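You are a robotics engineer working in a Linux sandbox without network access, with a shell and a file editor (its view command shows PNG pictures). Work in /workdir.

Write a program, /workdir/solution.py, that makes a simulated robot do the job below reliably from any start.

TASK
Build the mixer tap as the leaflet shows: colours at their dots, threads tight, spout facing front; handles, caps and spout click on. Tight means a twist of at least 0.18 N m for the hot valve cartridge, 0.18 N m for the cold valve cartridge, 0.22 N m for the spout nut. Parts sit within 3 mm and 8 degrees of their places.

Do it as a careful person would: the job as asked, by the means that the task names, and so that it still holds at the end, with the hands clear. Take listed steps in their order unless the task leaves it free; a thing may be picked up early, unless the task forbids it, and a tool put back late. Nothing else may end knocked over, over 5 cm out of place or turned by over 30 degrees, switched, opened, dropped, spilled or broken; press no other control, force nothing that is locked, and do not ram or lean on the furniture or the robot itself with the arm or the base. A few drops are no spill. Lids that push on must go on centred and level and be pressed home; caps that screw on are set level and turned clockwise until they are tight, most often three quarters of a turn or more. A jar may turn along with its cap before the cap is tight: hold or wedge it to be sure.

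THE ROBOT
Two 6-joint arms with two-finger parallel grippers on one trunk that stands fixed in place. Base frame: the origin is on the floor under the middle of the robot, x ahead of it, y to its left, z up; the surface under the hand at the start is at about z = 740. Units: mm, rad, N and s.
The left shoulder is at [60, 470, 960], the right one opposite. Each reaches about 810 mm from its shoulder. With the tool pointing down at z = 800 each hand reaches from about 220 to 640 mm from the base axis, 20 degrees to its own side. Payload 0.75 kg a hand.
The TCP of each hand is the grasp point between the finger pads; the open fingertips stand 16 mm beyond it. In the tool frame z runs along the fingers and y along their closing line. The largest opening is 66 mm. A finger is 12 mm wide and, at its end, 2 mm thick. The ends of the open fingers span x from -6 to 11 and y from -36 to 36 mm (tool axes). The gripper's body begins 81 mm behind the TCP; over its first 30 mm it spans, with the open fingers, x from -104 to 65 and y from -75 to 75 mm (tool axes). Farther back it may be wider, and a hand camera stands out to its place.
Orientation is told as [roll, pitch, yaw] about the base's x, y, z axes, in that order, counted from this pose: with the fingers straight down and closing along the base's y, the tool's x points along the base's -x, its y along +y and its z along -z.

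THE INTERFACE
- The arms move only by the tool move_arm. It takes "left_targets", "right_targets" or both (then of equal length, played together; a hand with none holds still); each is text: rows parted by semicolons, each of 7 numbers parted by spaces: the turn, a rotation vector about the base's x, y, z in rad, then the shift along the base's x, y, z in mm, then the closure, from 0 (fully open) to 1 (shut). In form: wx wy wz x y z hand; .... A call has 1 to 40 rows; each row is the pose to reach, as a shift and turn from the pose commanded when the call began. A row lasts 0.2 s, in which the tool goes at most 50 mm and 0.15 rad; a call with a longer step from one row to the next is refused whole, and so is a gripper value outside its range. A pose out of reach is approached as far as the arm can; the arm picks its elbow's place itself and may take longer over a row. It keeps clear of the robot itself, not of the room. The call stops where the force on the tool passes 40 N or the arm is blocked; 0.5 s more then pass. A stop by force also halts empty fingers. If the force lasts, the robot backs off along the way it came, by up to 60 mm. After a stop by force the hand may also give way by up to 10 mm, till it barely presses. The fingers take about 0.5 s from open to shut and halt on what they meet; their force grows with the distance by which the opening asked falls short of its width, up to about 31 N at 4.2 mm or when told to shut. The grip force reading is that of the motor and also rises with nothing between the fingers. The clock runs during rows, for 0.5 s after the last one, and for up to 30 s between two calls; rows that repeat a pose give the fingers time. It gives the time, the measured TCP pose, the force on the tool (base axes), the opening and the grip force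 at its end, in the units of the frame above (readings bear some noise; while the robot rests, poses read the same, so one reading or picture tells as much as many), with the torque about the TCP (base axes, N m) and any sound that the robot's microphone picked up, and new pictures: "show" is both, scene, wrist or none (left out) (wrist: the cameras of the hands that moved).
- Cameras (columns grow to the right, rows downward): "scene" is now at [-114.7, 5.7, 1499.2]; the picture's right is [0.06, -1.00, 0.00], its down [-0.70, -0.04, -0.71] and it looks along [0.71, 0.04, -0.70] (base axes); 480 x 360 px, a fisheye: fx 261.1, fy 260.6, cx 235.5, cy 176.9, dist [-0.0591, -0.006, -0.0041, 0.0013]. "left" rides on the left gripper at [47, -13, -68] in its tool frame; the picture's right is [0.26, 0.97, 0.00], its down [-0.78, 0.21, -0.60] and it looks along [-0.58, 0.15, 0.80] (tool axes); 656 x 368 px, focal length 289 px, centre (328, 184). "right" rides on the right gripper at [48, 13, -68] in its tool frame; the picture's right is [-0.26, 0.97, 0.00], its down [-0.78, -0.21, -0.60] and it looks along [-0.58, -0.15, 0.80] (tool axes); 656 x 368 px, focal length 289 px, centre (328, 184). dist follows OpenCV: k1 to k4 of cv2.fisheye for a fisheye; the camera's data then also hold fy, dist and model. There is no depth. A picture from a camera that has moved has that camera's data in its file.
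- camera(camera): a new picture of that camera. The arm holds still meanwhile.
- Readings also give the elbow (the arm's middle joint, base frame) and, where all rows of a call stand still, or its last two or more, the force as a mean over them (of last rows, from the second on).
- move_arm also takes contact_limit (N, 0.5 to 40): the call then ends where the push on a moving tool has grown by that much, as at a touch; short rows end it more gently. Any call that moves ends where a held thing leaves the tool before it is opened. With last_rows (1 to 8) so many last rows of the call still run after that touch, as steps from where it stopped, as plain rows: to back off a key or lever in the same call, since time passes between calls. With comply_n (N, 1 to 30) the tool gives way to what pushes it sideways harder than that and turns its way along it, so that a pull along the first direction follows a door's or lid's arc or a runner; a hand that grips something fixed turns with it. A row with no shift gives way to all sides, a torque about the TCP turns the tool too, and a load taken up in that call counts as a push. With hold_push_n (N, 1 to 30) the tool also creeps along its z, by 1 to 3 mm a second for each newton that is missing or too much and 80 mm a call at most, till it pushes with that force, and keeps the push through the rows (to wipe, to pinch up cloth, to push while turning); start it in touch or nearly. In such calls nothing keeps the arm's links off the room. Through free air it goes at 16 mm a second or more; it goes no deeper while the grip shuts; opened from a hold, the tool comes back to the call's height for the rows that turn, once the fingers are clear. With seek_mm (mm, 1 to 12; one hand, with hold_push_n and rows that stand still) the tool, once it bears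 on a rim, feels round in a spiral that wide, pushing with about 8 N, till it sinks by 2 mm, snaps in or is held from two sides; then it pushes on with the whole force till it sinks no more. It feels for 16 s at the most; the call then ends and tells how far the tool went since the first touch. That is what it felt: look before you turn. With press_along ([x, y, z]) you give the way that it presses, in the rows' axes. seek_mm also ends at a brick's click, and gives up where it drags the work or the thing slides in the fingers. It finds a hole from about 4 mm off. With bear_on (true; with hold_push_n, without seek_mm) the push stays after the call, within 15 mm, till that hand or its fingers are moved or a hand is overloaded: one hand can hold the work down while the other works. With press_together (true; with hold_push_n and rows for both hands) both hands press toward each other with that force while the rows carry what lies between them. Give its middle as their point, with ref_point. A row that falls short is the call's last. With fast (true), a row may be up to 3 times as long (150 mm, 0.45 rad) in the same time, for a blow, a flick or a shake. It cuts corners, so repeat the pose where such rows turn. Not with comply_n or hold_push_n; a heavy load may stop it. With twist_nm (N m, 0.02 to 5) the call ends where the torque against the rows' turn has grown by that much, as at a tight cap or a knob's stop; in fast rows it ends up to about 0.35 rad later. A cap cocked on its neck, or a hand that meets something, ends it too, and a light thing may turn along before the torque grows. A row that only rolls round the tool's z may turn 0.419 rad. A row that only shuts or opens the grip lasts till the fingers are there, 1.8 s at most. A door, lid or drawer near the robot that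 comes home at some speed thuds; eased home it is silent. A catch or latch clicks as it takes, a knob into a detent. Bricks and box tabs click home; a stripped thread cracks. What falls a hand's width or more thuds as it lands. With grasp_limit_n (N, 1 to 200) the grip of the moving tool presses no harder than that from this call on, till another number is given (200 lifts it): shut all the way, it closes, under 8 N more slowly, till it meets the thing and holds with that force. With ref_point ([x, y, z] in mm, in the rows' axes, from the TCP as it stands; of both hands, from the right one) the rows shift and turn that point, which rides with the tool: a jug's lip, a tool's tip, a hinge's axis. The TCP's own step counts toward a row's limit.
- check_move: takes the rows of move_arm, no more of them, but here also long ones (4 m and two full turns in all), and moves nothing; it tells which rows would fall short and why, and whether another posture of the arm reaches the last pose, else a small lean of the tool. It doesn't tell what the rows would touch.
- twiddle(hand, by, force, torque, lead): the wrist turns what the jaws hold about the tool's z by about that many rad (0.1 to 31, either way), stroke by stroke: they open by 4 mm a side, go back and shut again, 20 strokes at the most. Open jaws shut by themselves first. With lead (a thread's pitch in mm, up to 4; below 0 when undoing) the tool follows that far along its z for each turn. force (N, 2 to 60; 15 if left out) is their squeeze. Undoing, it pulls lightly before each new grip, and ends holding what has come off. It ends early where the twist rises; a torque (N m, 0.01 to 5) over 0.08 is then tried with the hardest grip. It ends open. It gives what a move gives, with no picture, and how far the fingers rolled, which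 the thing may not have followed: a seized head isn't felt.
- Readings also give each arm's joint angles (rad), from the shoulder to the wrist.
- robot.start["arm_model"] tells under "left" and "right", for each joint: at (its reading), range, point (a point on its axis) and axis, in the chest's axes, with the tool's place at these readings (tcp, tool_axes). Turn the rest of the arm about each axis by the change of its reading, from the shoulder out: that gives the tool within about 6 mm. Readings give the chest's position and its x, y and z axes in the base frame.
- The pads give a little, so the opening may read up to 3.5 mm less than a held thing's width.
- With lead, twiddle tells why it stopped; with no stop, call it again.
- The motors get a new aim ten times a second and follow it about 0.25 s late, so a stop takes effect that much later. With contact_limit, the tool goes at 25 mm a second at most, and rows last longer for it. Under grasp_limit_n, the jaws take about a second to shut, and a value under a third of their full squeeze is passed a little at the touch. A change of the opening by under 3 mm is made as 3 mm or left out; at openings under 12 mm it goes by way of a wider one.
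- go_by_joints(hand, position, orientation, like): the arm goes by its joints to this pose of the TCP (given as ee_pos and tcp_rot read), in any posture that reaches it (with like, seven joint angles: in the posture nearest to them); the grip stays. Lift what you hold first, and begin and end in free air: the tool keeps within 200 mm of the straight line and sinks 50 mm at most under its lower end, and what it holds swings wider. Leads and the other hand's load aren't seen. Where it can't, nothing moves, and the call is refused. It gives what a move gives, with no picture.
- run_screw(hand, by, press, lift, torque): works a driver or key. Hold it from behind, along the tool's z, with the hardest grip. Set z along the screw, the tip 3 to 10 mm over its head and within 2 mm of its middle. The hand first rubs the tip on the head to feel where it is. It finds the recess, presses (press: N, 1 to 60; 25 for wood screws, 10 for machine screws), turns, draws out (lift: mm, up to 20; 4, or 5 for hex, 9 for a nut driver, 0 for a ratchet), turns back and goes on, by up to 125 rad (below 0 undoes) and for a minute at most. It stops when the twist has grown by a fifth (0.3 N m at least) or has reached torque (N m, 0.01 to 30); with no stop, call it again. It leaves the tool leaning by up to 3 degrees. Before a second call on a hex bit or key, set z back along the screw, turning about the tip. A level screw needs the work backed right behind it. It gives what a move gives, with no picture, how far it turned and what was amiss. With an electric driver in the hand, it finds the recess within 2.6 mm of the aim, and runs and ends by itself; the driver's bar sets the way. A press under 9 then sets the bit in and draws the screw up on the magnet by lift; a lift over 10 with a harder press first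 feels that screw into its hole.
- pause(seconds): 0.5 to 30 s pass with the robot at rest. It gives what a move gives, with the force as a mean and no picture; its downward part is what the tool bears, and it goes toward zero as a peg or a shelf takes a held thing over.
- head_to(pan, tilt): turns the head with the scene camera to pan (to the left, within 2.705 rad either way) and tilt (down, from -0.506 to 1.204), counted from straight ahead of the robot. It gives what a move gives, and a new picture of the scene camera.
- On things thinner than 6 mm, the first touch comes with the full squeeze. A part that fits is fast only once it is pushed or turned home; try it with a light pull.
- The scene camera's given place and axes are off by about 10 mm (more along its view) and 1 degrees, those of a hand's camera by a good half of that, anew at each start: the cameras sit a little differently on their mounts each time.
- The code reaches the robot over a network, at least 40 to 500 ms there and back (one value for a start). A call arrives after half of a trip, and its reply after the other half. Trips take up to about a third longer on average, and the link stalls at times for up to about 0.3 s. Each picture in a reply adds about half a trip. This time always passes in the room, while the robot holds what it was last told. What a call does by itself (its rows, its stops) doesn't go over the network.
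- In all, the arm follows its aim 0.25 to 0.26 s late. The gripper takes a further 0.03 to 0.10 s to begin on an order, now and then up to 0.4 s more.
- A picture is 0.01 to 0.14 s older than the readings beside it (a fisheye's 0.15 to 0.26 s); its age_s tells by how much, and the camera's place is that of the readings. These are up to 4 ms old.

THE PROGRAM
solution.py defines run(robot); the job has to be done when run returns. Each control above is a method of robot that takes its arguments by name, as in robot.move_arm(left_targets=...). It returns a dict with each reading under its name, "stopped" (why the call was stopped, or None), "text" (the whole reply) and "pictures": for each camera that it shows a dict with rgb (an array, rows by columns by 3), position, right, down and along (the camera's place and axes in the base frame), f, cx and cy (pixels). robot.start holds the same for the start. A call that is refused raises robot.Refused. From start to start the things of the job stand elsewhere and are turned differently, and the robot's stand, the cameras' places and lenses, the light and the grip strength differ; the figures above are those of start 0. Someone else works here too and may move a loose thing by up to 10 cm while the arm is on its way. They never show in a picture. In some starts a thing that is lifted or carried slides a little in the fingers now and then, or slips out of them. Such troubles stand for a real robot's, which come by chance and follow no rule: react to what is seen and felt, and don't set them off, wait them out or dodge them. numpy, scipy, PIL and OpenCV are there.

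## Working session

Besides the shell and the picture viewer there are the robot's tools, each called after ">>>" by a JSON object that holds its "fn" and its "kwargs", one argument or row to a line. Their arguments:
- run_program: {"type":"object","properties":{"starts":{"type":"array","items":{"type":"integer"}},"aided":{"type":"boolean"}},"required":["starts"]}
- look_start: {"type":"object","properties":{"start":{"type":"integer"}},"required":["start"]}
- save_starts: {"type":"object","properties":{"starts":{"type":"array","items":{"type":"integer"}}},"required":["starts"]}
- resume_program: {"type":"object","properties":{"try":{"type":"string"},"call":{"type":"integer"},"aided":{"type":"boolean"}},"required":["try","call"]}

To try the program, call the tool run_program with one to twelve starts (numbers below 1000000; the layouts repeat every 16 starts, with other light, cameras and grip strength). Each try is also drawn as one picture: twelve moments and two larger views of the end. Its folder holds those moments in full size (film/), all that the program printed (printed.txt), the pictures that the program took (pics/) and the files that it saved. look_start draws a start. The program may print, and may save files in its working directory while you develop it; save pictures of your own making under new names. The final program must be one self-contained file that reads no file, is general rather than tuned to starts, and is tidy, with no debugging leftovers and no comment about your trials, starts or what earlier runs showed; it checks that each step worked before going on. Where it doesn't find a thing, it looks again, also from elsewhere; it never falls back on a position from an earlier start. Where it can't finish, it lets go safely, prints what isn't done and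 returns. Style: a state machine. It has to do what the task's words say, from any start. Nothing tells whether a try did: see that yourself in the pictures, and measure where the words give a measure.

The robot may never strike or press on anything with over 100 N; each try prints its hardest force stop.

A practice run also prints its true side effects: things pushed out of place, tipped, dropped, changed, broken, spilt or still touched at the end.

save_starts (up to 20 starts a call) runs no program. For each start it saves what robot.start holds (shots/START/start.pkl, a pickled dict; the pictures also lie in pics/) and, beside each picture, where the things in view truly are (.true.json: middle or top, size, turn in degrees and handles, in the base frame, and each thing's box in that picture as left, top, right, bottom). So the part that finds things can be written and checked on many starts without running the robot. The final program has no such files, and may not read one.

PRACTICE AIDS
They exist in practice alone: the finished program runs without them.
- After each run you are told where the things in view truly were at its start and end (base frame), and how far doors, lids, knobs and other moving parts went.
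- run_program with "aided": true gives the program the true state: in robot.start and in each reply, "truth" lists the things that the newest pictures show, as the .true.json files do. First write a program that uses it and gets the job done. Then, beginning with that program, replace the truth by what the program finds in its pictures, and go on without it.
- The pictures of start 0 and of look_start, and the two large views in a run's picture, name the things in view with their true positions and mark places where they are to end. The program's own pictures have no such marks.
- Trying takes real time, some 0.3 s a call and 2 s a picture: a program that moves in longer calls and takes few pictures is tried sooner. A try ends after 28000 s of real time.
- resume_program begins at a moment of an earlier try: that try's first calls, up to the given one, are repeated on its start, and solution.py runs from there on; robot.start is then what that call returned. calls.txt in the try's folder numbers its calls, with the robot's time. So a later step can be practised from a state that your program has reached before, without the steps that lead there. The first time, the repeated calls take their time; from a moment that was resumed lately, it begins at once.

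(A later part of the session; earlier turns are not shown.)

```bash
cd /workdir; cat src/70_job.py
```

```text
# ---------------------------------------------------------------- the job

# Heights of a part's foot: where it is clear of the tap, where it must be in line, where it rests, where it is home.
Step = namedtuple('Step', 'name y clear entry rest home')
SCREWED = {'red cartridge': .18, 'blue cartridge': .18, 'nut': .22}
CLICKED = ('handle', 'cap', 'spout')
THREAD_TURN = 18.7
ATTEMPTS = 15


def leaflet_steps(hot):
    ports = {'red': hot, 'blue': -hot}.items()
    return [*(Step('seal', y, 49.4, 49.4, 49.7, 46.2) for _, y in ports),
            *(Step(colour + ' cartridge', y, 53.2, 49.4, 43.3, 38.3) for colour, y in ports),
            Step('gland ring', 0, 60.2, 60.2, 57.5, 57.8),
            Step('nut', 0, 63.3, 63.3, 53.8, 47.8),
            *(Step('shroud', y, 99.6, 63.5, 41.5, 41.5) for _, y in ports),
            *(Step(colour + ' handle', y, 99.6, 99.6, 87.5, 86) for colour, y in ports),
            *(Step(colour + ' cap', y, 115.5, 115.5, 112, 110) for colour, y in ports),
            Step('spout', 0, 68.5, 68.5, 44.5, 43)]


State = Enum('State', 'BEGIN SURVEY CHOOSE FETCH TUG CARRY INSERT RELEASE LAY_DOWN SCREW NUDGE INSPECT RECOVER FINISH END')


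class Job:
    """The state machine. Each state is a method that does its work and names the next state."""

    def __init__(self, robot):
        self.robot = robot
        self.arms = [Arm(robot, 'left'), Arm(robot, 'right')]
        self.bench = None
        self.steps = leaflet_steps(PORT)
        self.arm = self.move = self.held = self.gripped = self.origin = None
        self.start_step()

    def start_step(self):
        self.shunned, self.setbacks, self.fixes, self.misses, self.daring = [], 0, 0, 0, 0
        self.placed, self.turned, self.fast = None, 0.0, False

    def run(self, state=State.BEGIN):
        while state != State.END:
            try:
                state = getattr(self, state.name.lower())()
            except (Setback, self.robot.Refused) as setback:
                print(f'{state.name}: {setback}')
                self.setbacks += 1
                state = State.END if state == State.FINISH else State.FINISH if self.setbacks > 2 * ATTEMPTS else State.RECOVER

    # ------------------------------------------------------------ the states

    def begin(self):
        for arm in self.arms:
            arm.anchor(arm.joints_for(park_pose(arm)))
        self.bench = Bench(*self.overview())
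        self.steps = leaflet_steps(self.bench.hot)
        for arm in self.arms:
            self.calibrate(arm)
        self.scout(self.bench.named('stand')[0].middle, 0)
        return State.SURVEY

    def survey(self):
        """Finds the parts that are missing: the head camera gives clues, and the hand cameras follow them up."""
        self.use(None)
        bench, overview = self.bench, self.overview()
        bench.review(*overview)
        shaded = [apply(bench.body.place, [x, y, 0]) for x in (-90, 90) for y in (-130, 0, 130)]
        for swing in 0, 45, -45:
            known = len(bench.things)
            for spot in sorted(bench.clues(*overview) + shaded * bool(swing), key=lambda spot: -spot[1]):
                if bench.missing() and all(norm((thing.middle - spot)[:2]) > 30 for thing in bench.things[known:]):
                    self.scout(spot, (swing + wrap(23 * self.setbacks, 60)) * DEG)
        if self.step.name in bench.dropped & set(bench.missing()) - {'spout'}:
            self.search_body()
        if not [thing for thing in bench.loose() if thing.name == self.step.name]:
            bench.dropped.update(bench.missing())
            raise Setback(f'the {self.step.name} was not found')
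        return State.CHOOSE

    def choose(self):
        """Plans the next move: of a part that the growing tap would shut in, or else of the step's own part."""
        self.move = self.rescue()
        parts = [thing for thing in self.bench.loose() if thing.name == self.step.name]
        parts = [part for part in parts if norm((part.middle - self.seat(0)[:3, 3])[:2]) < 30] or parts
        if not self.move.arm and not parts:
            return State.SURVEY
        if not self.move.arm:
            self.move = self.best_move(parts, self.step, direct=parts[0].on_table or parts[0].name not in RINGS)
        if not self.move.arm and self.setbacks:
            self.daring = min(1 + self.setbacks, 6)
            self.move = cheapest([self.planner(part).tug(part) for part in parts if part.on_table], Move())
        if not self.move.arm:
            self.bench.forget([part.middle for part in parts], 100)
            raise Setback(f'neither hand can get the {self.step.name} to its place')
        return State.FETCH

    def fetch(self):
        arm, part, pick = self.move.arm, self.move.thing, self.move.pick
        self.use(arm)
        arm.opening = self.planner(part).opening(pick, part)
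        self.travel(self.approach(pick))
        view, believed, planned = arm.look(), part.place, self.planner(part).crowding(arm, pick, part)
        self.see_fixtures(view)
        self.misses += 1
        if not self.see_part(view, part):
            if part.on_table or self.misses > 2 and not self.fast:
                self.bench.things.remove(part)
            raise Setback(f'the {part.name} is not where it was')
        shift = twist_of(part.place @ inv(believed), part.middle)
        pick = part.place @ inv(believed) @ pick
        crowded = self.planner(part).crowding(arm, pick, part) > planned + 2.5
        if norm(shift[3:]) > 6 or norm(shift[:3]) > 12 * DEG or crowded:
            if self.misses > 6:
                raise Setback(f'the views of the {part.name} disagree')
            return State.CHOOSE
        arm.come(pick, apply(inv(pick), part.middle))
        if self.move.target is None:
            return State.TUG
        arm.close(part.kind.grip)
        self.gripped, arm.snapped = Thing(part.name, inv(arm.tool) @ part.place), False
        self.gripped.place[1, 3] -= self.gripped.middle[1]
        self.held, self.origin, self.daring, self.misses = self.gripped, part.place, 0, 0
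        self.bench.things.remove(part)
        if self.fast or part.name == 'spout' and upright(part.place):
            tilt = np.r_[np.cross(part.place[:3, 2], UP), 0, 0, 0]
            arm.draw(displacement(tilt, apply(part.place, 15 * UP)) @ arm.tool, self.tip, 32)
        self.placed, self.fast = None, False
        arm.glide(raised(arm.tool, 25))
        return State.CARRY if self.move.fits else State.LAY_DOWN

    def tug(self):
        """Pulls a part that no hand can take as it lies a little way into the open, to be looked for anew."""
        arm, part = self.arm, self.move.thing
        self.bench.things.remove(part)
        self.bench.dropped.add(part.name)
        self.setbacks += 1
        arm.set_fingers(0, grasp_limit_n=10)
        arm.come(self.move.put @ inv(self.move.pick) @ arm.tool, apply(inv(arm.tool), part.middle), 2)
        return State.RECOVER

    def carry(self):
        self.travel(peering(self.arm, self.aim(self.step.clear + 22)))
        view = self.arm.look()
        self.see_held(view)
        if not self.see_body(view):
            raise Setback("the tap's body was not seen")
        return State.INSERT

    def insert(self):
        arm, step = self.arm, self.step
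        hover = step.entry + 2.5 + 2 * norm(self.move.put[:2, 2])
        if norm(turn_of(arm.tool @ inv(self.aim(0)))) > 10 * DEG:
            self.travel(self.aim(step.clear + 22))
        arm.come(self.aim(hover + 4), self.tip, 1)
        view = arm.look()
        self.see_held(view)
        self.see_body(view, reach=0)
        arm.sink(self.aim(hover + 3), self.tip)
        arm.settle(self.aim(hover), self.tip, .5)
        if arm.sink(self.aim(step.rest), self.tip) > max(3.5, (step.entry - step.rest) / 2):
            raise Setback(f'the {step.name} does not go in')
        if step.name.endswith(CLICKED):
            arm.press(self.tip, 33)
            if not arm.snapped:
                raise Setback(f'the {step.name} does not click')
        return State.RELEASE

    def release(self):
        self.placed, self.turned, self.fast = self.move.thing, 0.0, self.step.name.endswith(CLICKED)
        self.let_go(self.seat(self.step.rest if self.step.name in SCREWED else self.step.home))
        return State.INSPECT

    def lay_down(self):
        arm, target = self.arm, self.move.target
        self.travel(seated(self.held, raised(target, 50), self.move.put))
        self.see_held(arm.look())
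        tool = seated(self.held, target, self.move.put)
        tool = raised(tool, max(0, TABLE + 1 - apply(tool, fingers(arm.width))[:, 2].min()))
        arm.come(raised(tool, 8), self.held.middle, 1.5)
        arm.sink(tool, self.held.middle)
        self.let_go(target)
        self.setbacks += 1
        if self.setbacks >= ATTEMPTS:
            return State.FINISH
        if self.move.thing.name in self.bench.dropped:
            self.bench.things.remove(self.move.thing)
            return State.SURVEY
        return State.CHOOSE

    def screw(self):
        part, step = self.placed, self.step
        _, arm, lean, turns = self.planner(part).stroke(part)
        if not arm:
            raise Setback(f'neither hand can turn the {part.name}')
        self.use(arm)
        arm.opening = part.kind.opening
        self.travel(self.approach(grasp(part.kind, part.place, turns[0], lean)))
        self.see_body(arm.look())
        firm = 0
        while firm < 3:
            if self.turned > 2 * THREAD_TURN:
                raise Setback(f'the {part.name} does not get tight')
            start = grasp(part.kind, part.place, turns[0], lean)
            point = apply(inv(start), part.middle)
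            arm.come(raised(start, 1), point, 1.2)
            arm.close(part.kind.grip if self.turned < 1.5 * THREAD_TURN else part.kind.grip._replace(force=200))
            low, last = arm.miss(start, point)[2], 0
            for last in range(2, len(turns), 2):
                self.turned += 2 * NOTCH
                part.place = self.seat(np.interp(self.turned, [0, THREAD_TURN], [step.rest, step.home]))
                tools = [raised(grasp(part.kind, part.place, turn, lean), low) for turn in turns[last - 1:last + 1]]
                arm.bear(tools, point, 3 if self.turned < 7 else 0, 1)
                if self.turned > .85 * THREAD_TURN:
                    margin = np.interp(self.turned - THREAD_TURN, [5, 12], [.14, .06])
                    slipping = norm(arm.miss(tools[-1], point)[:2]) > 5
                    firm += (arm.twist > SCREWED[part.name] + margin) + 2 * slipping
                if firm >= 3:
                    break
            arm.set_fingers(part.kind.opening)
            if firm < 3:
                arm.follow([arm.joints_for(raised(grasp(part.kind, part.place, turn, lean), 8))
                            for turn in turns[last::-1]])
        part.place, self.fast = self.seat(step.home), True
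        arm.glide(self.approach(arm.tool))
        return State.INSPECT

    def nudge(self):
        """Centres a ring that hangs on its collar, by a light pinch that takes in the round seat under it."""
        ring, seat = self.placed, Thing(self.step.name, self.seat(self.step.home - 4))
        _, arm, _, tool, *_ = self.planner(ring).pinch(seat, ring.middle - seat.middle)
        if not arm:
            raise Setback(f'neither hand can centre the {ring.name}')
        self.use(arm)
        arm.opening = ring.kind.opening + 4
        self.travel(self.approach(tool))
        self.see_body(arm.look())
        arm.come(tool, apply(inv(tool), seat.middle))
        arm.set_fingers(0, grasp_limit_n=6)
        arm.set_fingers(ring.kind.opening + 4)
        ring.place = self.seat(self.step.home)
        arm.glide(self.approach(arm.tool))
        return State.INSPECT

    def inspect(self):
        """Checks that the part sits where it was put."""
        part = self.placed
        error = self.measure(part)
        if error is None and not self.fast:
            self.placed = None
            self.bench.things.remove(part)
            self.bench.dropped.add(part.name)
            raise Setback(f'the {part.name} is not on the tap')
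        if error is not None:
            aside, above, found = norm(error[3:5]), error[5], displacement(error, part.middle) @ part.place
            amiss = max(aside, 2 * above) > 1.1 + self.fixes / 5 if part.name in RINGS else max(aside, abs(above)) > 3
            if (amiss or norm(error[:2]) > 6 * DEG) and not self.fast:
                part.place, self.fixes = found, self.fixes + 1
                if part.name in RINGS and aside < 5 and self.fixes % 3:
                    return State.NUDGE
                self.placed = None
                raise Setback(f'the {part.name} does not sit on the tap')
            if abs(error[2]) > 4 * DEG and self.fixes < 3:
                part.place, self.fixes = found, self.fixes + 1
                return State.CHOOSE
        if part.name in SCREWED and not self.fast:
            return State.SCREW
        part.fitted = True
        self.steps.pop(0)
        self.start_step()
        return State.CHOOSE if self.steps else State.FINISH

    def recover(self):
        """Gets the hand free, and takes up the step again."""
        arm = self.arm
        if not self.bench or not all(arm.calibrated for arm in self.arms):
            return State.BEGIN if self.setbacks < 3 else State.FINISH
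        if self.move and self.move.arm:
            self.shunned.append(self.move.put if self.held else self.move.pick)
        if self.held and (self.fast or arm.snapped and self.step.name.endswith(CLICKED)):
            self.release()
        if self.held and not arm.holds(self.held.kind.grip):
            self.bench.dropped.add(self.held.name)
            self.held = None
        if arm:
            if not self.held and arm.width > 1:
                arm.relax()
                arm.set_fingers(max(arm.opening, min(arm.width + 14, OPENING)))
            if arm.tool[2, 3] < TABLE + 200:
                arm.glide(raised(arm.tool if self.held else self.approach(arm.tool), 45))
            for each in self.arms if arm.adrift else ():
                each.anchor(each.q)
        if self.held:
            self.misses += 1
            if self.move.fits and self.misses < 4:
                return State.CARRY
            self.move = self.move._replace(put=self.move.pick, target=self.origin, fits=False)
            return State.LAY_DOWN
        return State.FINISH if self.setbacks >= ATTEMPTS else State.INSPECT if self.placed else State.SURVEY

    def finish(self):
        for step in self.steps:
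            print(f'Not done: the {step.name}')
        if self.held:
            self.arm.glide(seated(self.held, self.origin, self.move.pick))
            self.let_go(self.origin)
        self.use(None)
        return State.END

    # ------------------------------------------------------------ planning

    def best_move(self, parts, step, direct=True):
        """The cheapest move of one of some parts. Where there is none, the hand may come nearer to things."""
        for spacing, self.daring in (10, 0), (4, 0), (4, 2), (4, 4):
            move = cheapest([self.planner(part).move(part, self.seat(step.rest, step), self.bench.free_spots(part),
                                                     spacing, direct) for part in parts], Move())
            if move.arm and (spacing < 10 or move.cost < 6 + RELAY_COST * (not move.fits)):
                break
        return move

    def rescue(self):
        """A move that brings a part forward which would be hard to get at when its turn comes, if there is one."""
        for part in self.bench.loose():
            turn = max(index * (step.name == part.name) for index, step in enumerate(self.steps))
            if part.handy or not turn:
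                continue
            self.daring = 0
            now, later = self.planner(part), self.planner(part)
            later.things = [thing for thing in now.things if thing.name not in [step.name for step in self.steps[:turn]]]
            later.things += [Thing(step.name, self.seat(step.home, step)) for step in self.steps[:turn]]
            cost = later.ease(part)
            part.handy = cost < RELAY_COST + 1
            if not part.handy and now.ease(part) + RELAY_COST <= cost:
                move = self.best_move([part], self.steps[turn], direct=False)
                if move.arm:
                    return move
        return Move()

    # ------------------------------------------------------------ moving

    @property
    def step(self):
        return self.steps[0]

    def seat(self, height, step=None):
        return self.bench.body.place @ pose([0, (step or self.step).y, height])

    @property
    def tip(self):
        """The point of the held part that has to find its way: its foot, or the hole in a shroud's top."""
        return apply(self.held.place, UP * (38 if self.held.name == 'shroud' else 0))

    def aim(self, height):
        """The tool pose that has the held part's foot at a height over its seat."""
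        return seated(self.held, self.seat(height), self.move.put)

    def planner(self, but=None):
        uncharted = [] if all(arm.calibrated for arm in self.arms) else [Thing('uncharted', pose([500, 0, TABLE]))]
        return Planner([thing for thing in self.bench.things if thing is not but] + uncharted,
                       self.arms, self.shunned, self.daring)

    def use(self, arm):
        """Lets one arm work, with the other one out of its way."""
        if self.arm and self.arm is not arm:
            self.travel(park_pose(self.arm))
        self.arm = arm

    def approach(self, tool):
        starts = [self.planner().approach(self.arm, tool, self.arm.opening, room) for room in (14, 9, 4)]
        return next((start for start in starts if start is not None), raised(tool, 40))

    def travel(self, goal):
        load = apply(self.held.place, self.held.kind.corners) if self.held else NO_LOAD
        self.arm.follow(self.planner().way(self.arm, goal, load))

    def let_go(self, place):
        arm, part = self.arm, self.move.thing
        arm.relax()
        arm.set_fingers(part.kind.opening)
        part.place, self.held = place, None
        self.bench.things.append(part)
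        arm.glide(self.approach(arm.tool))

    # ------------------------------------------------------------ looking

    def overview(self):
        return plan_view(self.robot.head_to(pan=0, tilt=.9)['pictures']['scene'])

    def visit(self, arms, target, distance, swing):
        """Takes a picture of a place from about that distance."""
        for farther in 1, 1.15, 1.3, 1.5:
            choices = {arm: self.planner().vantage(arm, target, distance * farther, swing) for arm in arms}
            arm = min(arms, key=lambda arm: choices[arm].cost - 1.5 * (arm is self.arm))
            if choices[arm].tool is not None:
                self.use(arm)
                arm.opening = OPENING
                self.travel(choices[arm].tool)
                return arm.look()
        raise Setback('no hand can look at a place')

    def calibrate(self, arm):
        """Learns the camera's colours, its mount and the arm's errors from views of the tap's body."""
        body, fingers_seen = self.bench.body, False
        for swing in np.array([35, 0, -35, 15, -15, 55, -55]) * DEG:
            view = self.visit([arm], body.middle, 330, swing)
            arm.gain = arm.gain * table_gain(view.rgb[self.bench.bare(view, arm.camera)])
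            fingers_seen = fingers_seen or arm.find_own_fingers(arm.look())
            if fingers_seen and self.see_body(arm.look(), reach=70, turns=np.arange(-9, 10, 3) * DEG):
                break
        else:
            raise Setback(f'the {arm.side} camera did not find its fingers and the body')
        arm.calibrated = True
        for swing in np.array([45, -45]) * DEG:
            self.see_body(self.visit([arm], body.middle, 250, swing), reach=20)

    def scout(self, spot, swing):
        view = self.visit(self.arms, spot, 190 if self.bench.dropped else 230, swing)
        self.see_fixtures(view)
        self.bench.discover(view, self.arm.camera)

    def search_body(self):
        """Looks for the step's part on the tap's body itself."""
        body, views = self.bench.body, []
        for y, swing in product((PORT, 0, -PORT), np.array([30, -30]) + wrap(23 * self.setbacks, 40)):
            view = self.visit(self.arms, apply(body.place, [0, y, DECK_TOP]), 190, swing * DEG)
            if self.see_body(view):
                views.append((self.masked(view, body), self.arm.camera))
        self.bench.comb(views, self.step.name)

    def masked(self, view, but):
        """The view without the pixels in which other things, or what is held, may hide a thing."""
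        view, camera = copy.copy(view), self.arm.camera
        others = [thing for thing in self.bench.things if thing is not but and
                  (but is self.bench.body or norm(apply(camera, thing.middle)) < norm(apply(camera, but.middle)))]
        shells = [shape for thing in others if thing is not self.bench.body for shape in thing.shells()]
        view.hidden = view.hidden | view.cover(shells, camera, 3)
        if self.held:
            view.hidden |= view.cover(self.held.shells(), self.arm.eye, 5)
        return view

    def see_body(self, view, **search):
        body = self.bench.body
        return self.arm.sight(self.masked(view, body), body.shapes(self.arm.camera), body.middle, **search) is not None

    def see_fixtures(self, view):
        self.see_body(view)
        for thing in self.bench.things:
            if thing.name in ('block', 'stand') and view.shows(apply(self.arm.camera, thing.middle)):
                self.see_part(view, thing)
        in_stand = self.bench.named('stand')[0].place @ SPOUT_IN_STAND
        for spout in self.bench.named('spout'):
            if upright(spout.place) and norm(spout.place - in_stand) < 40:
                spout.place = in_stand

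    def see_part(self, view, part):
        """Finds a thing near its believed place and corrects that. Tells whether it was found."""
        shift = self.arm.sight(self.masked(view, part), part.shapes(self.arm.camera), part.middle, leeway(part, 5), 24,
                               .4 if part.name in self.bench.dropped else .5, spins=spins(part))
        if shift is not None:
            part.place = shift @ part.place
        return shift is not None

    def measure(self, part):
        """The twist that takes a part on the tap from its believed place to its true one, or None if it is not seen."""
        spin = np.r_[UP * (part.kind.symmetry != ROUND) * 10 * DEG, 0, 0, 0]
        expected = spread([2, 2, .01], 2) + np.outer(spin, spin) + 4 * slides(part).T @ slides(part)
        starts = [*spins(part), *3 * slides(part), *7 * slides(part)]
        weights, twists = [], []
        for swing in np.array([50, -50, 0, 90, -90]) * DEG:
            view = self.visit([self.arm] if self.arm else self.arms, part.middle, 170, swing)
            camera = self.arm.camera if self.see_body(view) else None
            if camera is not None:
                match = locate(self.masked(view, part), part.shapes(camera, True), camera, part.middle, expected, 12,
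                               spins=starts)
                if match.share > .6 and match.count > 15:
                    weights.append(inv(uncertainty(match, camera, part.middle, part.kind.extent) + spread(0, .2)))
                    twists.append(weights[-1] @ match.twist)
            if len(weights) == 2:
                return np.linalg.solve(sum(weights), sum(twists))
        return None

    def see_held(self, view):
        """Corrects the held part's place in the hand."""
        part, eye = self.gripped, self.arm.eye
        if not self.arm.holds(part.kind.grip):
            raise Setback(f'the {part.name} has left the fingers')
        spin = np.r_[part.place[:3, 2] * (part.kind.symmetry != ROUND) * 8 * DEG, 0, 0, 0]
        tall = part.name == 'spout'
        expected = spread([.4, 3 if tall else 1.5, .4], [1.2, .4, 1.2]) + np.outer(spin, spin)
        shapes = moved(part.shapes(eye, True), np.diag([1, part.kind.grip.squash, 1, 1]))
        axis, starts = part.place[:3, 2], [twist_of(self.held.place @ inv(part.place), part.middle), *spins(part)]
        starts += [np.r_[([0, tip, 0] + turn * axis) * DEG, -drop * axis]
                   for tip in range(-12, 13, 4) for turn in range(-14, 15, 7) for drop in range(0, 22, 7) if tall]
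        match = locate(view, shapes, eye, part.middle, 9 * expected, 30, spins=starts, enough=.7 if tall else .85)
        if match.share > .55:
            noise = uncertainty(match, eye, part.middle, part.kind.extent)
            if match.twist @ np.linalg.solve(expected + noise, match.twist) > 12:
                expected = 20 * expected
            twist = expected @ np.linalg.solve(expected + noise, match.twist)
            self.held = Thing(part.name, displacement(twist, part.middle) @ part.place)


def park_pose(arm):
    return pose([170, 690 * arm.sign, 1080], attitude(1.1 * arm.sign, 0))


def run(robot):
    Job(robot).run()
```

```bash
cd /workdir; ls runs | tail -12; cat dev/extra.py | head -120; for s in 168 173; do echo == $s; head -c 5000 runs/084_start$s/printed.txt | cut -c1-200 | tail -n +1 | head -90; done
```

```text
081_start163
081_start164
082_start162
083_start162
084_start165
084_start166
084_start167
084_start168
084_start169
084_start173
084_start174
084_start176
CAP[0] = 1500
_comb = Bench.comb
def comb(self, views, name):
    n = len(self.things); t = time.process_time(); _comb(self, views, name)
    say('  comb', SPY[0].n, name, len(views), [(apply(inv(self.body.place), x.middle).round(), round(np.arccos(x.place[2, 2]) / DEG), round(triangulate(views, Thing(name, x.place)), 2)) for x in self.things[n:]])
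Bench.comb = comb
RNG = [None]; PLAN = {0, 4}
_carry = Job.carry
def carry(self):
    if RNG[0] is None: RNG[0] = np.random.default_rng(int(abs(self.bench.body.place[0, 3]) * 1000))
    k = 13 - len(self.steps)
    if k not in PLAN: return _carry(self)
    PLAN.remove(k); arm = self.arm; g = RNG[0]
    shift = np.array([g.uniform(-28, 12), g.uniform(15, 40) * (g.choice([-1, 1]) if k == 4 else -1), 0])
    for s in 1, .7, .5, .3:
        tool = pose(shift * s) @ self.aim(self.step.clear + 18)
        if self.planner().clearance(arm, arm.joints_for(tool), arm.width + 14) > 8: break
    self.travel(tool)
    at = apply(arm.tool, self.held.middle) - self.bench.body.place[:3, 3]
    arm.set_fingers(self.held.kind.opening + 4); arm.glide(raised(arm.tool, 20)); arm.set_fingers(0)
    say(f'DROP [{SPY[0].n}]', self.step.name, 'at', at.round())
    raise Setback('test drop')
Job.carry = carry
def screw(self): self.fast = True; return State.INSPECT
Job.screw = screw
STOP[0] = lambda job, name: len(job.steps) < 9
== 168
DROP [59] seal at [-15.  44.  72.]
  comb 102 seal 6 [(array([-14.,  43.,  45.]), 1, np.float64(0.94))]
left ['seal', 'seal', 'red cartridge', 'blue cartridge', 'gland ring', 'nut', 'shroud', 'shroud', 'red handle', 'blue handle', 'red cap', 'blue cap', 'spout'] clock 1210
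real 1115 cpu 257 calls 442
== 173
DROP [62] seal at [-19.  46.  72.]
  comb 110 seal 6 [(array([-18.,  46.,  45.]), 1, np.float64(0.86))]
DROP [273] gland ring at [  9. -19.  84.]
  comb 330 gland ring 6 []
  comb 391 gland ring 6 []
  comb 451 gland ring 6 []
  comb 512 gland ring 6 []
  comb 572 gland ring 6 []
  comb 632 gland ring 6 []
REAL TIME CAP
left ['gland ring', 'nut', 'shroud', 'shroud', 'red handle', 'blue handle', 'red cap', 'blue cap', 'spout'] clock 1950
real 1508 cpu 335 calls 657
```

```bash
cd /workdir; cat src/50_bench.py; cat src/60_planner.py
```

```text
# ---------------------------------------------------------------- what is on the table

INVENTORY = {name: 2 if name in ('seal', 'shroud') else 1 for name, kind in KINDS.items() if kind.hue}
RINGS = ('seal', 'gland ring')
LEAFLET_LEAN = 22 * DEG


def resting_poses(kind, spot, tilts):
    """The ways in which a part may rest at a spot of the table, with its axis at some angles from the upright."""
    places, points = [], np.vstack([shape.points for shape in kind.shapes])
    centre = (points.min(0) + points.max(0)) / 2
    for tilt in tilts:
        yaws = range(0, 360, 24) if tilt % 180 else (0, 22, 45, 67) if kind.symmetry == 4 else (0,)
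        for yaw, roll in product(yaws, {ROUND: [0], 4: [45], 1: [90, -90]}[kind.symmetry]):
            axes = rz(yaw * DEG) @ ry(tilt * DEG) @ rz(roll * DEG)
            places.append(pose(spot - (axes @ centre) * [1, 1, 0] - (points @ axes[2]).min() * UP, axes))
    return places


def leeway(thing, shift):
    """How far a thing on the table may be from where it is believed to be."""
    if not level(thing.place):
        tip = np.r_[np.cross(UP, thing.place[:3, 2]) * 4 * DEG, 0, 0, 0]
        return spread([.01, .01, 10], [shift, shift, .5]) + np.outer(tip, tip)
    if thing.name == 'spout':
        return spread([1, 1, 5], [shift, shift, .7])
    return spread([.01, .01, {ROUND: .01, 4: 12, 1: 3}[thing.kind.symmetry]], [shift, shift, .2])


def slides(thing):
    """The twists by which a ring slides a millimetre off its collar, tipping as it goes."""
    ways = circle(1, 0, count=8 * (thing.name in RINGS))
    return np.c_[np.cross(UP, ways) * 3 * DEG, ways]


def spins(thing):
    """Turns about its own axis from which to search for a thing that looks different when turned."""
    angles = (-33, -22, -11, 11, 22, 33) if thing.kind.grip and thing.kind.symmetry != ROUND else ()
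    return [np.r_[thing.place[:3, 2] * angle * DEG, 0, 0, 0] for angle in angles]


def triangulate(views, thing):
    """Fits a thing to several views at once, and tells how well the best three of them bear out its outline."""
    for reach, slack in (8, 10), (6, 10), (4, 5), (3, 3), (2, 2), (2, .3):
        matches = [fit(view, thing.shapes(camera, True), camera, thing.middle, spread(2 * slack, slack), (reach,))
                   for view, camera in views]
        twist = np.linalg.solve(sum(match.information for match in matches),
                                sum(match.information @ match.twist for match in matches))
        thing.place = displacement(twist, thing.middle) @ thing.place
    return sum(sorted(match.share * min(match.count / 30, 1) for match in matches)[-3:]) / 3


class Bench:
    """The table and what is known to be on it."""

    def __init__(self, view, camera):
        """Finds the table and what is fixed on it in the head camera's plan view."""
        masks = hues(view.rgb)
        green = blobs(morph(masks['green'], cv2.MORPH_OPEN, 7), 5000)
        if not green:
            raise Setback('the table was not seen')
        self.edge = cv2.convexHull(np.float32(view.on_level(pixels_of(green[0]), camera, TABLE)[:, :2]))[:, 0]
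        self.things, self.dropped = [], set()
        covered = morph(self.table(view, camera) & ~masks['green'], cv2.MORPH_CLOSE, 3)
        for blob in blobs(morph(covered, cv2.MORPH_OPEN, 23), 1700):
            if masks['pale'][blob].mean() > .4:
                self.add_leaflet(view.on_level(pixels_of(blob), camera, TABLE))
            elif masks['dark'][blob].mean() > .3:
                self.add_fixture(view, camera, blob, {'body': 275})
        for blob in blobs(morph(masks['wood'] & self.bare(view, camera), cv2.MORPH_OPEN, 7), 150):
            self.add_fixture(view, camera, blob, {'block': 150, 'stand': 75})
        for name in 'body', 'stand', 'leaflet':
            if len(self.named(name)) != 1:
                raise Setback(f'the {name} was not seen')
        self.body = self.named('body')[0]
        self.things.append(Thing('spout', self.named('stand')[0].place @ SPOUT_IN_STAND))
        dots = apply(camera @ self.body.place, [[DOT_X, y, PLATE_TOP] for y in (PORT, -PORT)])
        redness = sample(view.smooth, view.project(dots)) @ [1, 0, -1]
        self.hot = PORT * np.sign(redness[0] - redness[1])

    def add_leaflet(self, points):
        y = np.unique(points[:, 1])
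        x = np.array([points[points[:, 1] == column, 0].min() for column in y])
        foot = x < np.percentile(x, 30) + 25
        for slack in 20, 10, 10:
            slope, offset = np.polyfit(y[foot], x[foot], 1)
            foot = np.abs(x - slope * y - offset) < slack
        middle = (y[foot].min() + y[foot].max()) / 2
        axes = rz(-np.arctan(slope)) @ ry(LEAFLET_LEAN)
        self.things.append(Thing('leaflet', pose([slope * middle + offset, middle, TABLE], axes)))

    def add_fixture(self, view, camera, blob, lengths):
        """Adds the one of some oblong things, with these lengths, that a patch shows."""
        points = view.on_level(pixels_of(blob), camera, TABLE + 14)[:, :2]
        name = min(lengths, key=lambda name: abs(lengths[name] - np.ptp(points[:, 1])))
        thing = Thing(name, pose([*(points.min(0) + points.max(0)) / 2, TABLE]))
        match = locate(view, thing.shapes(camera), camera, thing.middle, spread([.001, .001, 2], [12, 12, .001]), 6)
        if match.share > .3 and abs(lengths[name] - np.ptp(points[:, 1])) < 50:
            thing.place = displacement(match.twist * [0, 0, 1, 1, 1, 0], thing.middle) @ thing.place
            self.things.append(thing)

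    def inside(self, point):
        """How far a point lies within the table's edge."""
        return cv2.pointPolygonTest(self.edge, (float(point[0]), float(point[1])), True)

    def named(self, name):
        return [thing for thing in self.things if thing.name == name]

    def loose(self):
        return [thing for thing in self.things if thing.kind.grip and not thing.fitted]

    def missing(self):
        return [name for name, count in INVENTORY.items() if len(self.named(name)) < count]

    def free_spots(self, but=None):
        """Spots of the table that are well clear of everything, those that both arms reach best first."""
        grid = np.dstack([*np.mgrid[240:640:20, -400:401:20], np.full((20, 41), TABLE)]).reshape(-1, 3)
        room = np.min([thing.distance(grid + 5 * UP) for thing in self.things if thing is not but], 0)
        room = np.minimum(room, [self.inside(spot) + 10 for spot in grid])
        reach = np.max([norm(grid - shoulder(sign), axis=1) for sign in (1, -1)], 0)
        spots = []
        for spot in grid[np.argsort(reach + 5 * (75 - room).clip(0) + 1000 * (room < 45))]:
            if len(spots) < 4 and all(norm(spot - other) > 70 for other in spots):
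                spots.append(spot)
        return spots

    def cover(self, view, camera, but=None, margin=3):
        """The pixels that known things take up."""
        shells = [shape for thing in self.things if thing is not but for shape in thing.shells()]
        return view.cover(shells, camera, margin)

    def table(self, view, camera):
        return morph(view.cover([prism('dark', self.edge, TABLE)], camera), cv2.MORPH_ERODE, 9)

    def bare(self, view, camera, margin=3):
        """The pixels in which nothing known hides the table."""
        return self.table(view, camera) & ~view.hidden & ~self.cover(view, camera, margin=margin)

    def oddities(self, view, camera):
        """The pixels of the plan view that differ from the bare table around them."""
        green = np.float32(hues(view.rgb)['green'] & self.table(view, camera))[..., None] + np.full(3, 1e-4, np.float32)
        ratio = view.smooth * cv2.GaussianBlur(green, (0, 0), 9) / cv2.GaussianBlur(view.rgb * green + 1e-6, (0, 0), 9)
        return (ratio.max(2) > 1.13) | (ratio.min(2) < .75)

    def clues(self, view, camera):
        """The spots where the plan view shows something unknown."""
        patches = blobs(morph(self.oddities(view, camera) & self.bare(view, camera), cv2.MORPH_CLOSE, 5), 14)
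        spots = [view.on_level(pixels_of(patch).mean(0), camera, TABLE + 8) for patch in patches if patch.sum() < 1400]
        return [spot for spot in spots if self.inside(spot) > 20 and spot[0] < 800 and abs(spot[1]) < 620]

    def forget(self, spots, radius):
        """Forgets the parts on the table that lie near some spots."""
        for thing in self.loose():
            if thing.on_table and any(norm(thing.middle - spot) < radius for spot in spots):
                self.things.remove(thing)

    def review(self, view, camera):
        """Forgets the parts that the plan view shows to be gone, or near something that may have knocked them."""
        odd = self.oddities(view, camera)
        self.forget([thing.middle for thing in self.loose() if odd[view.cover(thing.shells(), camera, 1)].mean() < .12], 1)
        self.forget(self.clues(view, camera), 45)

    def discover(self, view, camera):
        """Adds the missing parts that a hand camera's picture shows on the table."""
        free = self.bare(view, camera, 5)
        if free.sum() < 3000:
            return
        masks = hues(view.rgb * table_gain(view.rgb[free]))
        for hue in 'red', 'blue', 'pale', 'dark':
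            for blob in blobs(morph(masks[hue] & free, cv2.MORPH_CLOSE, 5), 40)[:8]:
                names = [name for name in INVENTORY if KINDS[name].hue == hue and (name != 'spout' or name in self.dropped)]
                if free[blob].mean() < .5 or not set(names) & set(self.missing()):
                    continue
                thing = self.identify(view, camera, blob & free, names)
                if thing and thing.name in self.missing():
                    self.things.append(thing)
                    free &= ~view.cover(thing.shells(), camera, 5)

    def identify(self, view, camera, blob, names):
        """The part whose outline best fits a patch of colour, if any does."""
        pixels, best, found = pixels_of(blob), .55, None
        unseen = np.pad(view.hidden[1:-1, 1:-1], 1, constant_values=True)
        for name in names:
            fallen = name in self.dropped and name in self.missing()
            height = 13 if KINDS[name].tilts[0] else .7 * max(solid.high for solid in KINDS[name].solids)
            spot = view.on_level((pixels.min(0) + pixels.max(0)) / 2, camera, TABLE + height) - height * UP
            if norm(apply(camera, spot)) > 360:
                continue
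            for place in resting_poses(KINDS[name], spot, KINDS[name].tilts[:None if fallen else 1]):
                thing = Thing(name, place)
                match = locate(view, thing.shapes(camera), camera, thing.middle, leeway(thing, 6), 14)
                thing.place = displacement(match.twist, thing.middle) @ place
                area = view.cover(thing.shells(), camera, 2)
                whole = unseen[area].sum() <= .15 * area.sum() * (name == 'spout')
                apart = all(other.distance(thing.middle[None]) > thing.kind.grip.width / 2 - 4 for other in self.things)
                score = match.share * area[blob].mean() ** .5 * whole * apart * (1.3 if name == 'spout' else 1)
                if score > best:
                    best, found = score, thing
        return found

    def comb(self, views, name):
        """Adds a missing part that several views show lying on the tap's body, where no colour gives it away."""
        kind, leads = KINDS[name], []
        for (view, camera), x, y in product(views, (-42, -14, 14, 42), range(-126, 127, 28)):
            spot = apply(self.body.place, [x, y, DECK_TOP if abs(x) < 28 and abs(y) < 105 else PLATE_TOP])
            places = resting_poses(kind, spot, kind.tilts[:1]) + resting_poses(kind, spot, [40])[::3]
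            for thing in [Thing(name, place) for place in places if view.shows(apply(camera, spot))]:
                for guess in guesses(view, thing.shapes(camera), camera, thing.middle, 22, (0,))[:1]:
                    match = fit(view, thing.shapes(camera, True), camera, thing.middle, spread(20, 10), twist=guess)
                    leads.append((match.share * match.count, displacement(match.twist, thing.middle) @ thing.place))
        best, found = .75, []
        for _, place in sorted(leads, key=lambda lead: -lead[0])[:40]:
            thing = Thing(name, place)
            score = triangulate(views, thing)
            if score > best and self.body.distance(thing.middle[None]) > 1:
                best, found = score, [thing]
        self.things += found
# ---------------------------------------------------------------- choosing arms, grips and ways

NOTCH = 10 * DEG
ROLLS = np.array([0, 10, -10, 20, -20, 27, -27, 33, -33]) * DEG
RELAY_COST = 3.0
NO_LOAD = np.zeros((0, 3))
TRUNK = Thing('trunk', pose())

Choice = namedtuple('Choice', 'cost tool', defaults=(np.inf, None))
Move = namedtuple('Move', 'cost arm thing pick put target fits', defaults=(np.inf,) + (None,) * 6)
Stroke = namedtuple('Stroke', 'cost arm lean turns', defaults=(np.inf, None, 0, ()))


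def cheapest(options, nothing):
    return min([nothing, *options], key=lambda option: option.cost)


def grasp(kind, place, turn, lean):
    """The tool pose that holds a part, turned about the part's axis and leaning against it."""
    axes = place[:3, :3] @ attitude(turn, lean)
    middle = apply(place, kind.middle)
    depth = kind.grip.depth if upright(place) else min(6, 1.5 * kind.grip.depth, middle[2] - TABLE - 2) - 8 * abs(axes[2, 1])
    return pose(middle - axes @ pad_point(axes, max(depth, 1)), axes)


def peering(arm, tool):
    """A pose like another from which the camera looks well down: the hand dips, and the wrist rises in its place."""
    dip = ry(max(0, np.arccos(-(tool @ inv(arm.eye))[2, 2]) - 60 * DEG))
    dipped = tool @ pose(HAND * (dip @ UP - UP), dip)
    return raised(dipped, tool[2, 3] - dipped[2, 3])


def yaw_between(kind, place, target):
    """The turn about its axis that takes a part from the target to a place, and the share that is no symmetry."""
    axes = target[:3, :3].T @ place[:3, :3]
    turn = np.arctan2(axes[1, 0] - axes[0, 1], axes[0, 0] + axes[1, 1])
    return turn, 0.0 if kind.symmetry == ROUND else wrap(turn, 2 * np.pi / kind.symmetry)


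def seated(held, target, like):
    """The tool pose that has the held part at the target, turned as nearly as may be like another pose."""
    turn, excess = yaw_between(held.kind, like @ held.place, target)
    return target @ pose(rotation=rz(turn - excess)) @ inv(held.place)


class Planner:
    """Weighs the poses of an arm by its reach and by how clear it stays of a set of things."""

    def __init__(self, things, arms=(), shunned=(), daring=0):
        self.things, self.arms, self.shunned, self.daring = things, arms, shunned, daring

    def gaps(self, points, limit):
        """The gaps between some points and each thing that comes within a limit of them."""
        gaps = [limit]
        for thing in self.things:
            near = points[((points - thing.middle) ** 2).sum(1) < (thing.kind.extent + limit) ** 2]
            if len(near):
                gaps.append(thing.distance(near).min() + self.daring)
        return np.minimum(gaps, limit)

    def berth(self, arm, q, gripper):
        """The gap that the gripper leaves to the table and to the robot's own body."""
        gap, read = apply(arm.tool_at(q), HOUSING)[:, 2].min() - TABLE, forward(q, arm.sign)
        return gap if read[0, 3] > 460 else min(gap, TRUNK.distance(apply(read, gripper)).min())

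    def clearance(self, arm, q, opening, load=NO_LOAD):
        """The least gap that the gripper, the forearm and what is held leave."""
        gripper = np.vstack([HOUSING, fingers(opening), load])
        points = apply(arm.tool_at(q), np.vstack([gripper, forearm(q, arm.sign)]))
        return min(self.gaps(points, 25).min(), self.berth(arm, q, gripper))

    @staticmethod
    def strain(arm, tool):
        """The cost of a pose for the arm itself: a stretched elbow and a straight wrist steer badly."""
        if norm(tool[:3, 3] - HAND * tool[:3, 2] - shoulder(arm.sign)) > 650:
            return np.inf
        q = arm.joints_for(tool)
        bend = q[2] - ELBOW_OFFSET
        if bend < .3 or (q < JOINT_LOW + JOINT_MARGIN).any() or (q > JOINT_HIGH - JOINT_MARGIN).any():
            return np.inf
        return 8 * max(0, .9 - bend) ** 2 + 6 * max(0, .8 - q[4]) ** 2 + .1 * q[3] ** 2 + .03 * q[5] ** 2

    def effort(self, arm, tool):
        """The cost of working in a pose: a leaning hand gives way, most of all when it leans aside."""
        leaning = tool[:3, 2] @ rz(arm.radial(tool[:3, 3]))
        return self.strain(arm, tool) + 1.5 * leaning[0] ** 2 + 4 * leaning[1] ** 2

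    def approach(self, arm, tool, opening, room=4):
        """A pose on the way to another from which the camera sees what is before the fingers, if there is room."""
        for back, up in (38, 12), (25, 25), (12, 38), (60, 10):
            start = raised(tool @ pose(-back * UP), up)
            if all(self.clearance(arm, arm.joints_for(raised(start, height)), opening) > room for height in (0, 30, 60, 90)):
                return start
        return None

    def opening(self, tool, part):
        """How wide to open the fingers for a part: where it is cramped, they share the room that there is."""
        gap = self.gaps(apply(tool, fingers(part.kind.opening)), 5 + self.daring).min() - self.daring
        return part.kind.opening - min(5 - gap, 4)

    def crowding(self, arm, tool, part):
        """The cost of how near to other things the open hand comes on its way to a part."""
        q = arm.joints_for(tool)
        bulk = apply(tool, np.vstack([HOUSING, forearm(q, arm.sign)]))
        wide = np.r_[self.gaps(bulk, 20), min(self.berth(arm, q, HOUSING), 20)]
        if min(wide.min() - 4, part.distance(bulk).min() - 3) < 0:
            return np.inf
        opening = self.opening(tool, part)
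        tips = apply(tool, fingers(opening))
        narrow = self.gaps(tips, 9)
        if min(narrow.min() - 1.5, part.distance(tips).min() + self.daring - 2) < 0:
            return np.inf
        start = Planner(self.things + [part], daring=self.daring).approach(arm, tool, opening)
        if start is None or any(self.clearance(arm, arm.joints_for(raised(tool, up)), opening) < 3 for up in (25, 60)):
            return np.inf
        cramp = (part.kind.opening - opening) / 4
        return 8 * ((1 - wide / 20) ** 2).sum() + 8 * ((1 - narrow / 9) ** 2).sum() + cramp + self.strain(arm, start) / 4

    @staticmethod
    def best(tools, floors, surcharge, limit=np.inf):
        """The cheapest of some poses, whose costs are their floors and a surcharge that is slow to reckon."""
        choice = Choice()
        for index in np.argsort(floors):
            if floors[index] >= min(choice.cost, limit):
                break
            choice = cheapest([Choice(floors[index] + surcharge(tools[index]), tools[index])], choice)
        return choice

    def vantage(self, arm, target, distance, swing=0.0):
        """A pose from which the camera sees the target from about above, swung that far from straight ahead."""
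        tools, floors = [], []
        for turn in range(-40, 41, 20):
            for lean in range(-10, 51, 10):
                tools.append(arm.viewpoint(target, arm.radial(target) + swing + turn * DEG, lean * DEG, distance))
                floors.append(self.strain(arm, tools[-1]) + 2 * (turn / 40) ** 2 + (lean / 20) ** 2)
        return self.best(tools, floors, lambda tool: 0 if self.clearance(arm, arm.joints_for(tool), OPENING) > 20 else np.inf)

    def hold(self, part, stance, limit=np.inf):
        """The best tool pose for an arm, a lean against a part's axis and a turn about it, both in degrees."""
        arm, lean, turn = stance
        if part.kind.symmetry == ROUND and not level(part.place):
            turns = bearing(-part.place[2, :3] * np.sign(lean)) + ROLLS
        else:
            turns = np.arange(turn, turn + 360, 360 / part.kind.symmetry) * DEG
        tools = [grasp(part.kind, part.place, turn, lean * DEG) for turn in turns
                 if part.place[2, :3] @ attitude(turn, lean * DEG)[:, 2] < (-.55 if part.on_table else -.17)]
        floors = [self.effort(arm, tool) + 12 * tool[2, 1] ** 2 + self.distrust(tool) for tool in tools]
        return self.best(tools, floors, lambda tool: self.crowding(arm, tool, part), limit)

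    def holds(self, part, spacing, limit=np.inf):
        """The stances in which a part can be held with their best poses, the cheapest first."""
        turns = {ROUND: [0], 4: [45], 1: [*range(-110, -69, 10), *range(70, 111, 10)]}[part.kind.symmetry]
        found = [(stance, self.hold(part, stance, limit)) for stance in product(self.arms, range(-180, 180, spacing), turns)]
        return sorted((entry for entry in found if entry[1].tool is not None), key=lambda entry: entry[1].cost)

    def distrust(self, tool):
        """The cost of a pose like those in which something went wrong."""
        return 1.5 * sum(norm(turn_of(tool @ inv(other))) < .3 for other in self.shunned)

    def ease(self, part):
        """The cost of the best way to take hold of a part."""
        return cheapest([choice for _, choice in self.holds(part, 5, 9)], Choice()).cost

    def link(self, holds, part, limit=np.inf):
        """The cheapest move that takes a part in one of some holds to a place."""
        best = Move()
        for stance, first in holds:
            if first.cost < min(best.cost, limit):
                second = self.hold(part, stance, min(best.cost, limit) - first.cost)
                best = cheapest([Move(first.cost + second.cost, stance[0], None, first.tool, second.tool, part.place)], best)
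        return best

    def move(self, part, target, spots, spacing, direct):
        """The cheapest move of a part to the target, or else to a spot from which it gets there more easily."""
        if not part.kind.tilts[0] and not upright(part.place):
            return self.righting(part, spots, spacing)
        picks = self.holds(part, spacing)
        best = self.link(picks, Thing(part.name, target))._replace(fits=True) if direct else Move()
        if picks and best.cost > picks[0][1].cost + RELAY_COST:
            puts = self.holds(Thing(part.name, target), spacing)
            for place in [place for spot in spots for place in resting_poses(part.kind, spot, part.kind.tilts[:1])]:
                between, limit = Thing(part.name, place), min(best.cost - RELAY_COST, picks[0][1].cost + 14)
                rest = self.link(puts, between, limit - picks[0][1].cost).cost
                first = self.link(picks, between, limit - rest)
                best = cheapest([first._replace(cost=first.cost + rest + RELAY_COST)], best)
        return best._replace(thing=part)

    def righting(self, part, spots, spacing):
        """A move that turns a fallen part as far back as the hand can, to let it settle by itself."""
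        picks, side = self.holds(part, spacing), part.kind.tilts[1]
        ends = [(0, 0), (25, 0), *([(side, 0), (side + 15, 0)] if part.place[2, 2] < -.5 else [])]
        if all(norm((part.middle - spot)[:2]) > 40 for spot in spots[:2]):
            ends.append((np.arccos(part.place[2, 2]) / DEG, 0))
        for tilt, height in ends + [(25, 40), (85, 45)]:
            places = [raised(place, height) for spot in spots[:2] for place in resting_poses(part.kind, spot, [tilt])]
            move = cheapest([self.link(picks, Thing(part.name, place), 14) for place in places], Move())
            if move.arm:
                return move._replace(cost=move.cost + RELAY_COST + (tilt + height) / 10, thing=part)
        return Move()

    def tug(self, part):
        """A move that pinches a part however it lies, if need be short of its middle, and pulls it into the open."""
        middle, moves = part.middle, []
        depth = np.clip(middle[2] - TABLE - 1.5, 2, 6)
        for arm, short in product(self.arms, np.array([0, .2, .35, .45]) * part.kind.grip.width):
            spot, radial = middle - short * rz(arm.radial(middle))[:, 0], arm.radial(middle)
            attitudes = [attitude(radial + turn * NOTCH, lean * DEG) for turn in range(36) for lean in range(-52, 53, 4)]
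            tools = [pose(spot - axes @ pad_point(axes, depth), axes) for axes in attitudes]
            floors = [self.effort(arm, tool) + self.distrust(tool) + short for tool in tools]
            cost, pick = self.best(tools, floors, lambda tool: self.crowding(arm, tool, part))
            for shift in [*circle(60, 0, count=12), *circle(30, 0, count=12)] if cost < np.inf else ():
                way = [pose(shift * share) for share in (.3, .6, 1)]
                after = 2 * self.effort(arm, way[-1] @ pick) - self.gaps(middle[None] + shift, 70).min() / 15
                if all(self.crowding(arm, slide @ pick, Thing(part.name, slide @ part.place)) < np.inf for slide in way):
                    moves.append(Move(cost + after, arm, part, pick, way[-1] @ pick))
        return cheapest(moves, Move())

    def pinch(self, part, direction):
        """The arm and the pose with which to close the fingers on an upright part along about that direction."""
        skews = np.array([0, 15, -15, 30, -30, 180, 195, 165, 210, 150]) * DEG
        turns, moves = bearing(direction @ part.place[:3, :3]) + np.pi / 2 + skews, []
        for arm, lean in product(self.arms, np.arange(-5, 6) * NOTCH):
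            tools = [grasp(part.kind, part.place, turn, lean) for turn in turns]
            floors = [self.effort(arm, tool) + 6 * np.sin(skew) ** 2 for tool, skew in zip(tools, skews)]
            cost, tool = self.best(tools, floors, lambda tool: self.crowding(arm, tool, part))
            moves.append(Move(cost, arm, part, tool))
        return cheapest(moves, Move())

    def stroke(self, part):
        """The arm, the lean and the clockwise run of turns with which to screw a part in."""
        turns, strokes = -NOTCH * np.arange(36), []
        for arm in self.arms:
            for lean in np.arange(-6, 7) * NOTCH:
                tools = [grasp(part.kind, part.place, turn, lean) for turn in turns]
                costs = [self.effort(arm, tool) for tool in tools]
                costs = np.tile([cost + self.crowding(arm, tool, part) if cost < 6 else np.inf
                                 for cost, tool in zip(costs, tools)], 2)
                for first in range(36):
                    for count in range(2, 19, 2):
                        run = costs[first:first + count + 1]
                        strokes.append(Stroke(run.mean() + run.max() / 2 + 20 / count, arm, lean,
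                                              turns[first] - NOTCH * np.arange(count + 1)))
        return cheapest(strokes, Stroke())

    def way(self, arm, goal, load=NO_LOAD):
        """Joint angles along a way to a pose: up, across at the least height that keeps clear, and down."""
        start, ways = arm.tool, []
        low = max(start[2, 3], goal[2, 3])
        for height in low + np.array([0, 25, 50, 80, 120, 170, 230]):
            up = arm.line(raised(start, height - start[2, 3]))
            down = arm.line(raised(goal, height - goal[2, 3]), goal)[::-1] + [arm.joints_for(goal)]
            across = list(np.linspace(up[-1], down[0], 3 + int(np.abs(down[0] - up[-1]).max() / .04)))
            gap = min(self.clearance(arm, q, max(arm.opening, arm.width), load) for q in across)
            sag = min(arm.tool_at(q)[2, 3] for q in across) - min(height, TABLE + 45)
            ways.append((min(gap, 20 + sag), up + down))
            if ways[-1][0] >= 18:
                break
        gap, path = max(ways, key=lambda way: way[0])
        if gap < 4:
            raise Setback(f'the {arm.side} arm has no clear way')
        return path
```

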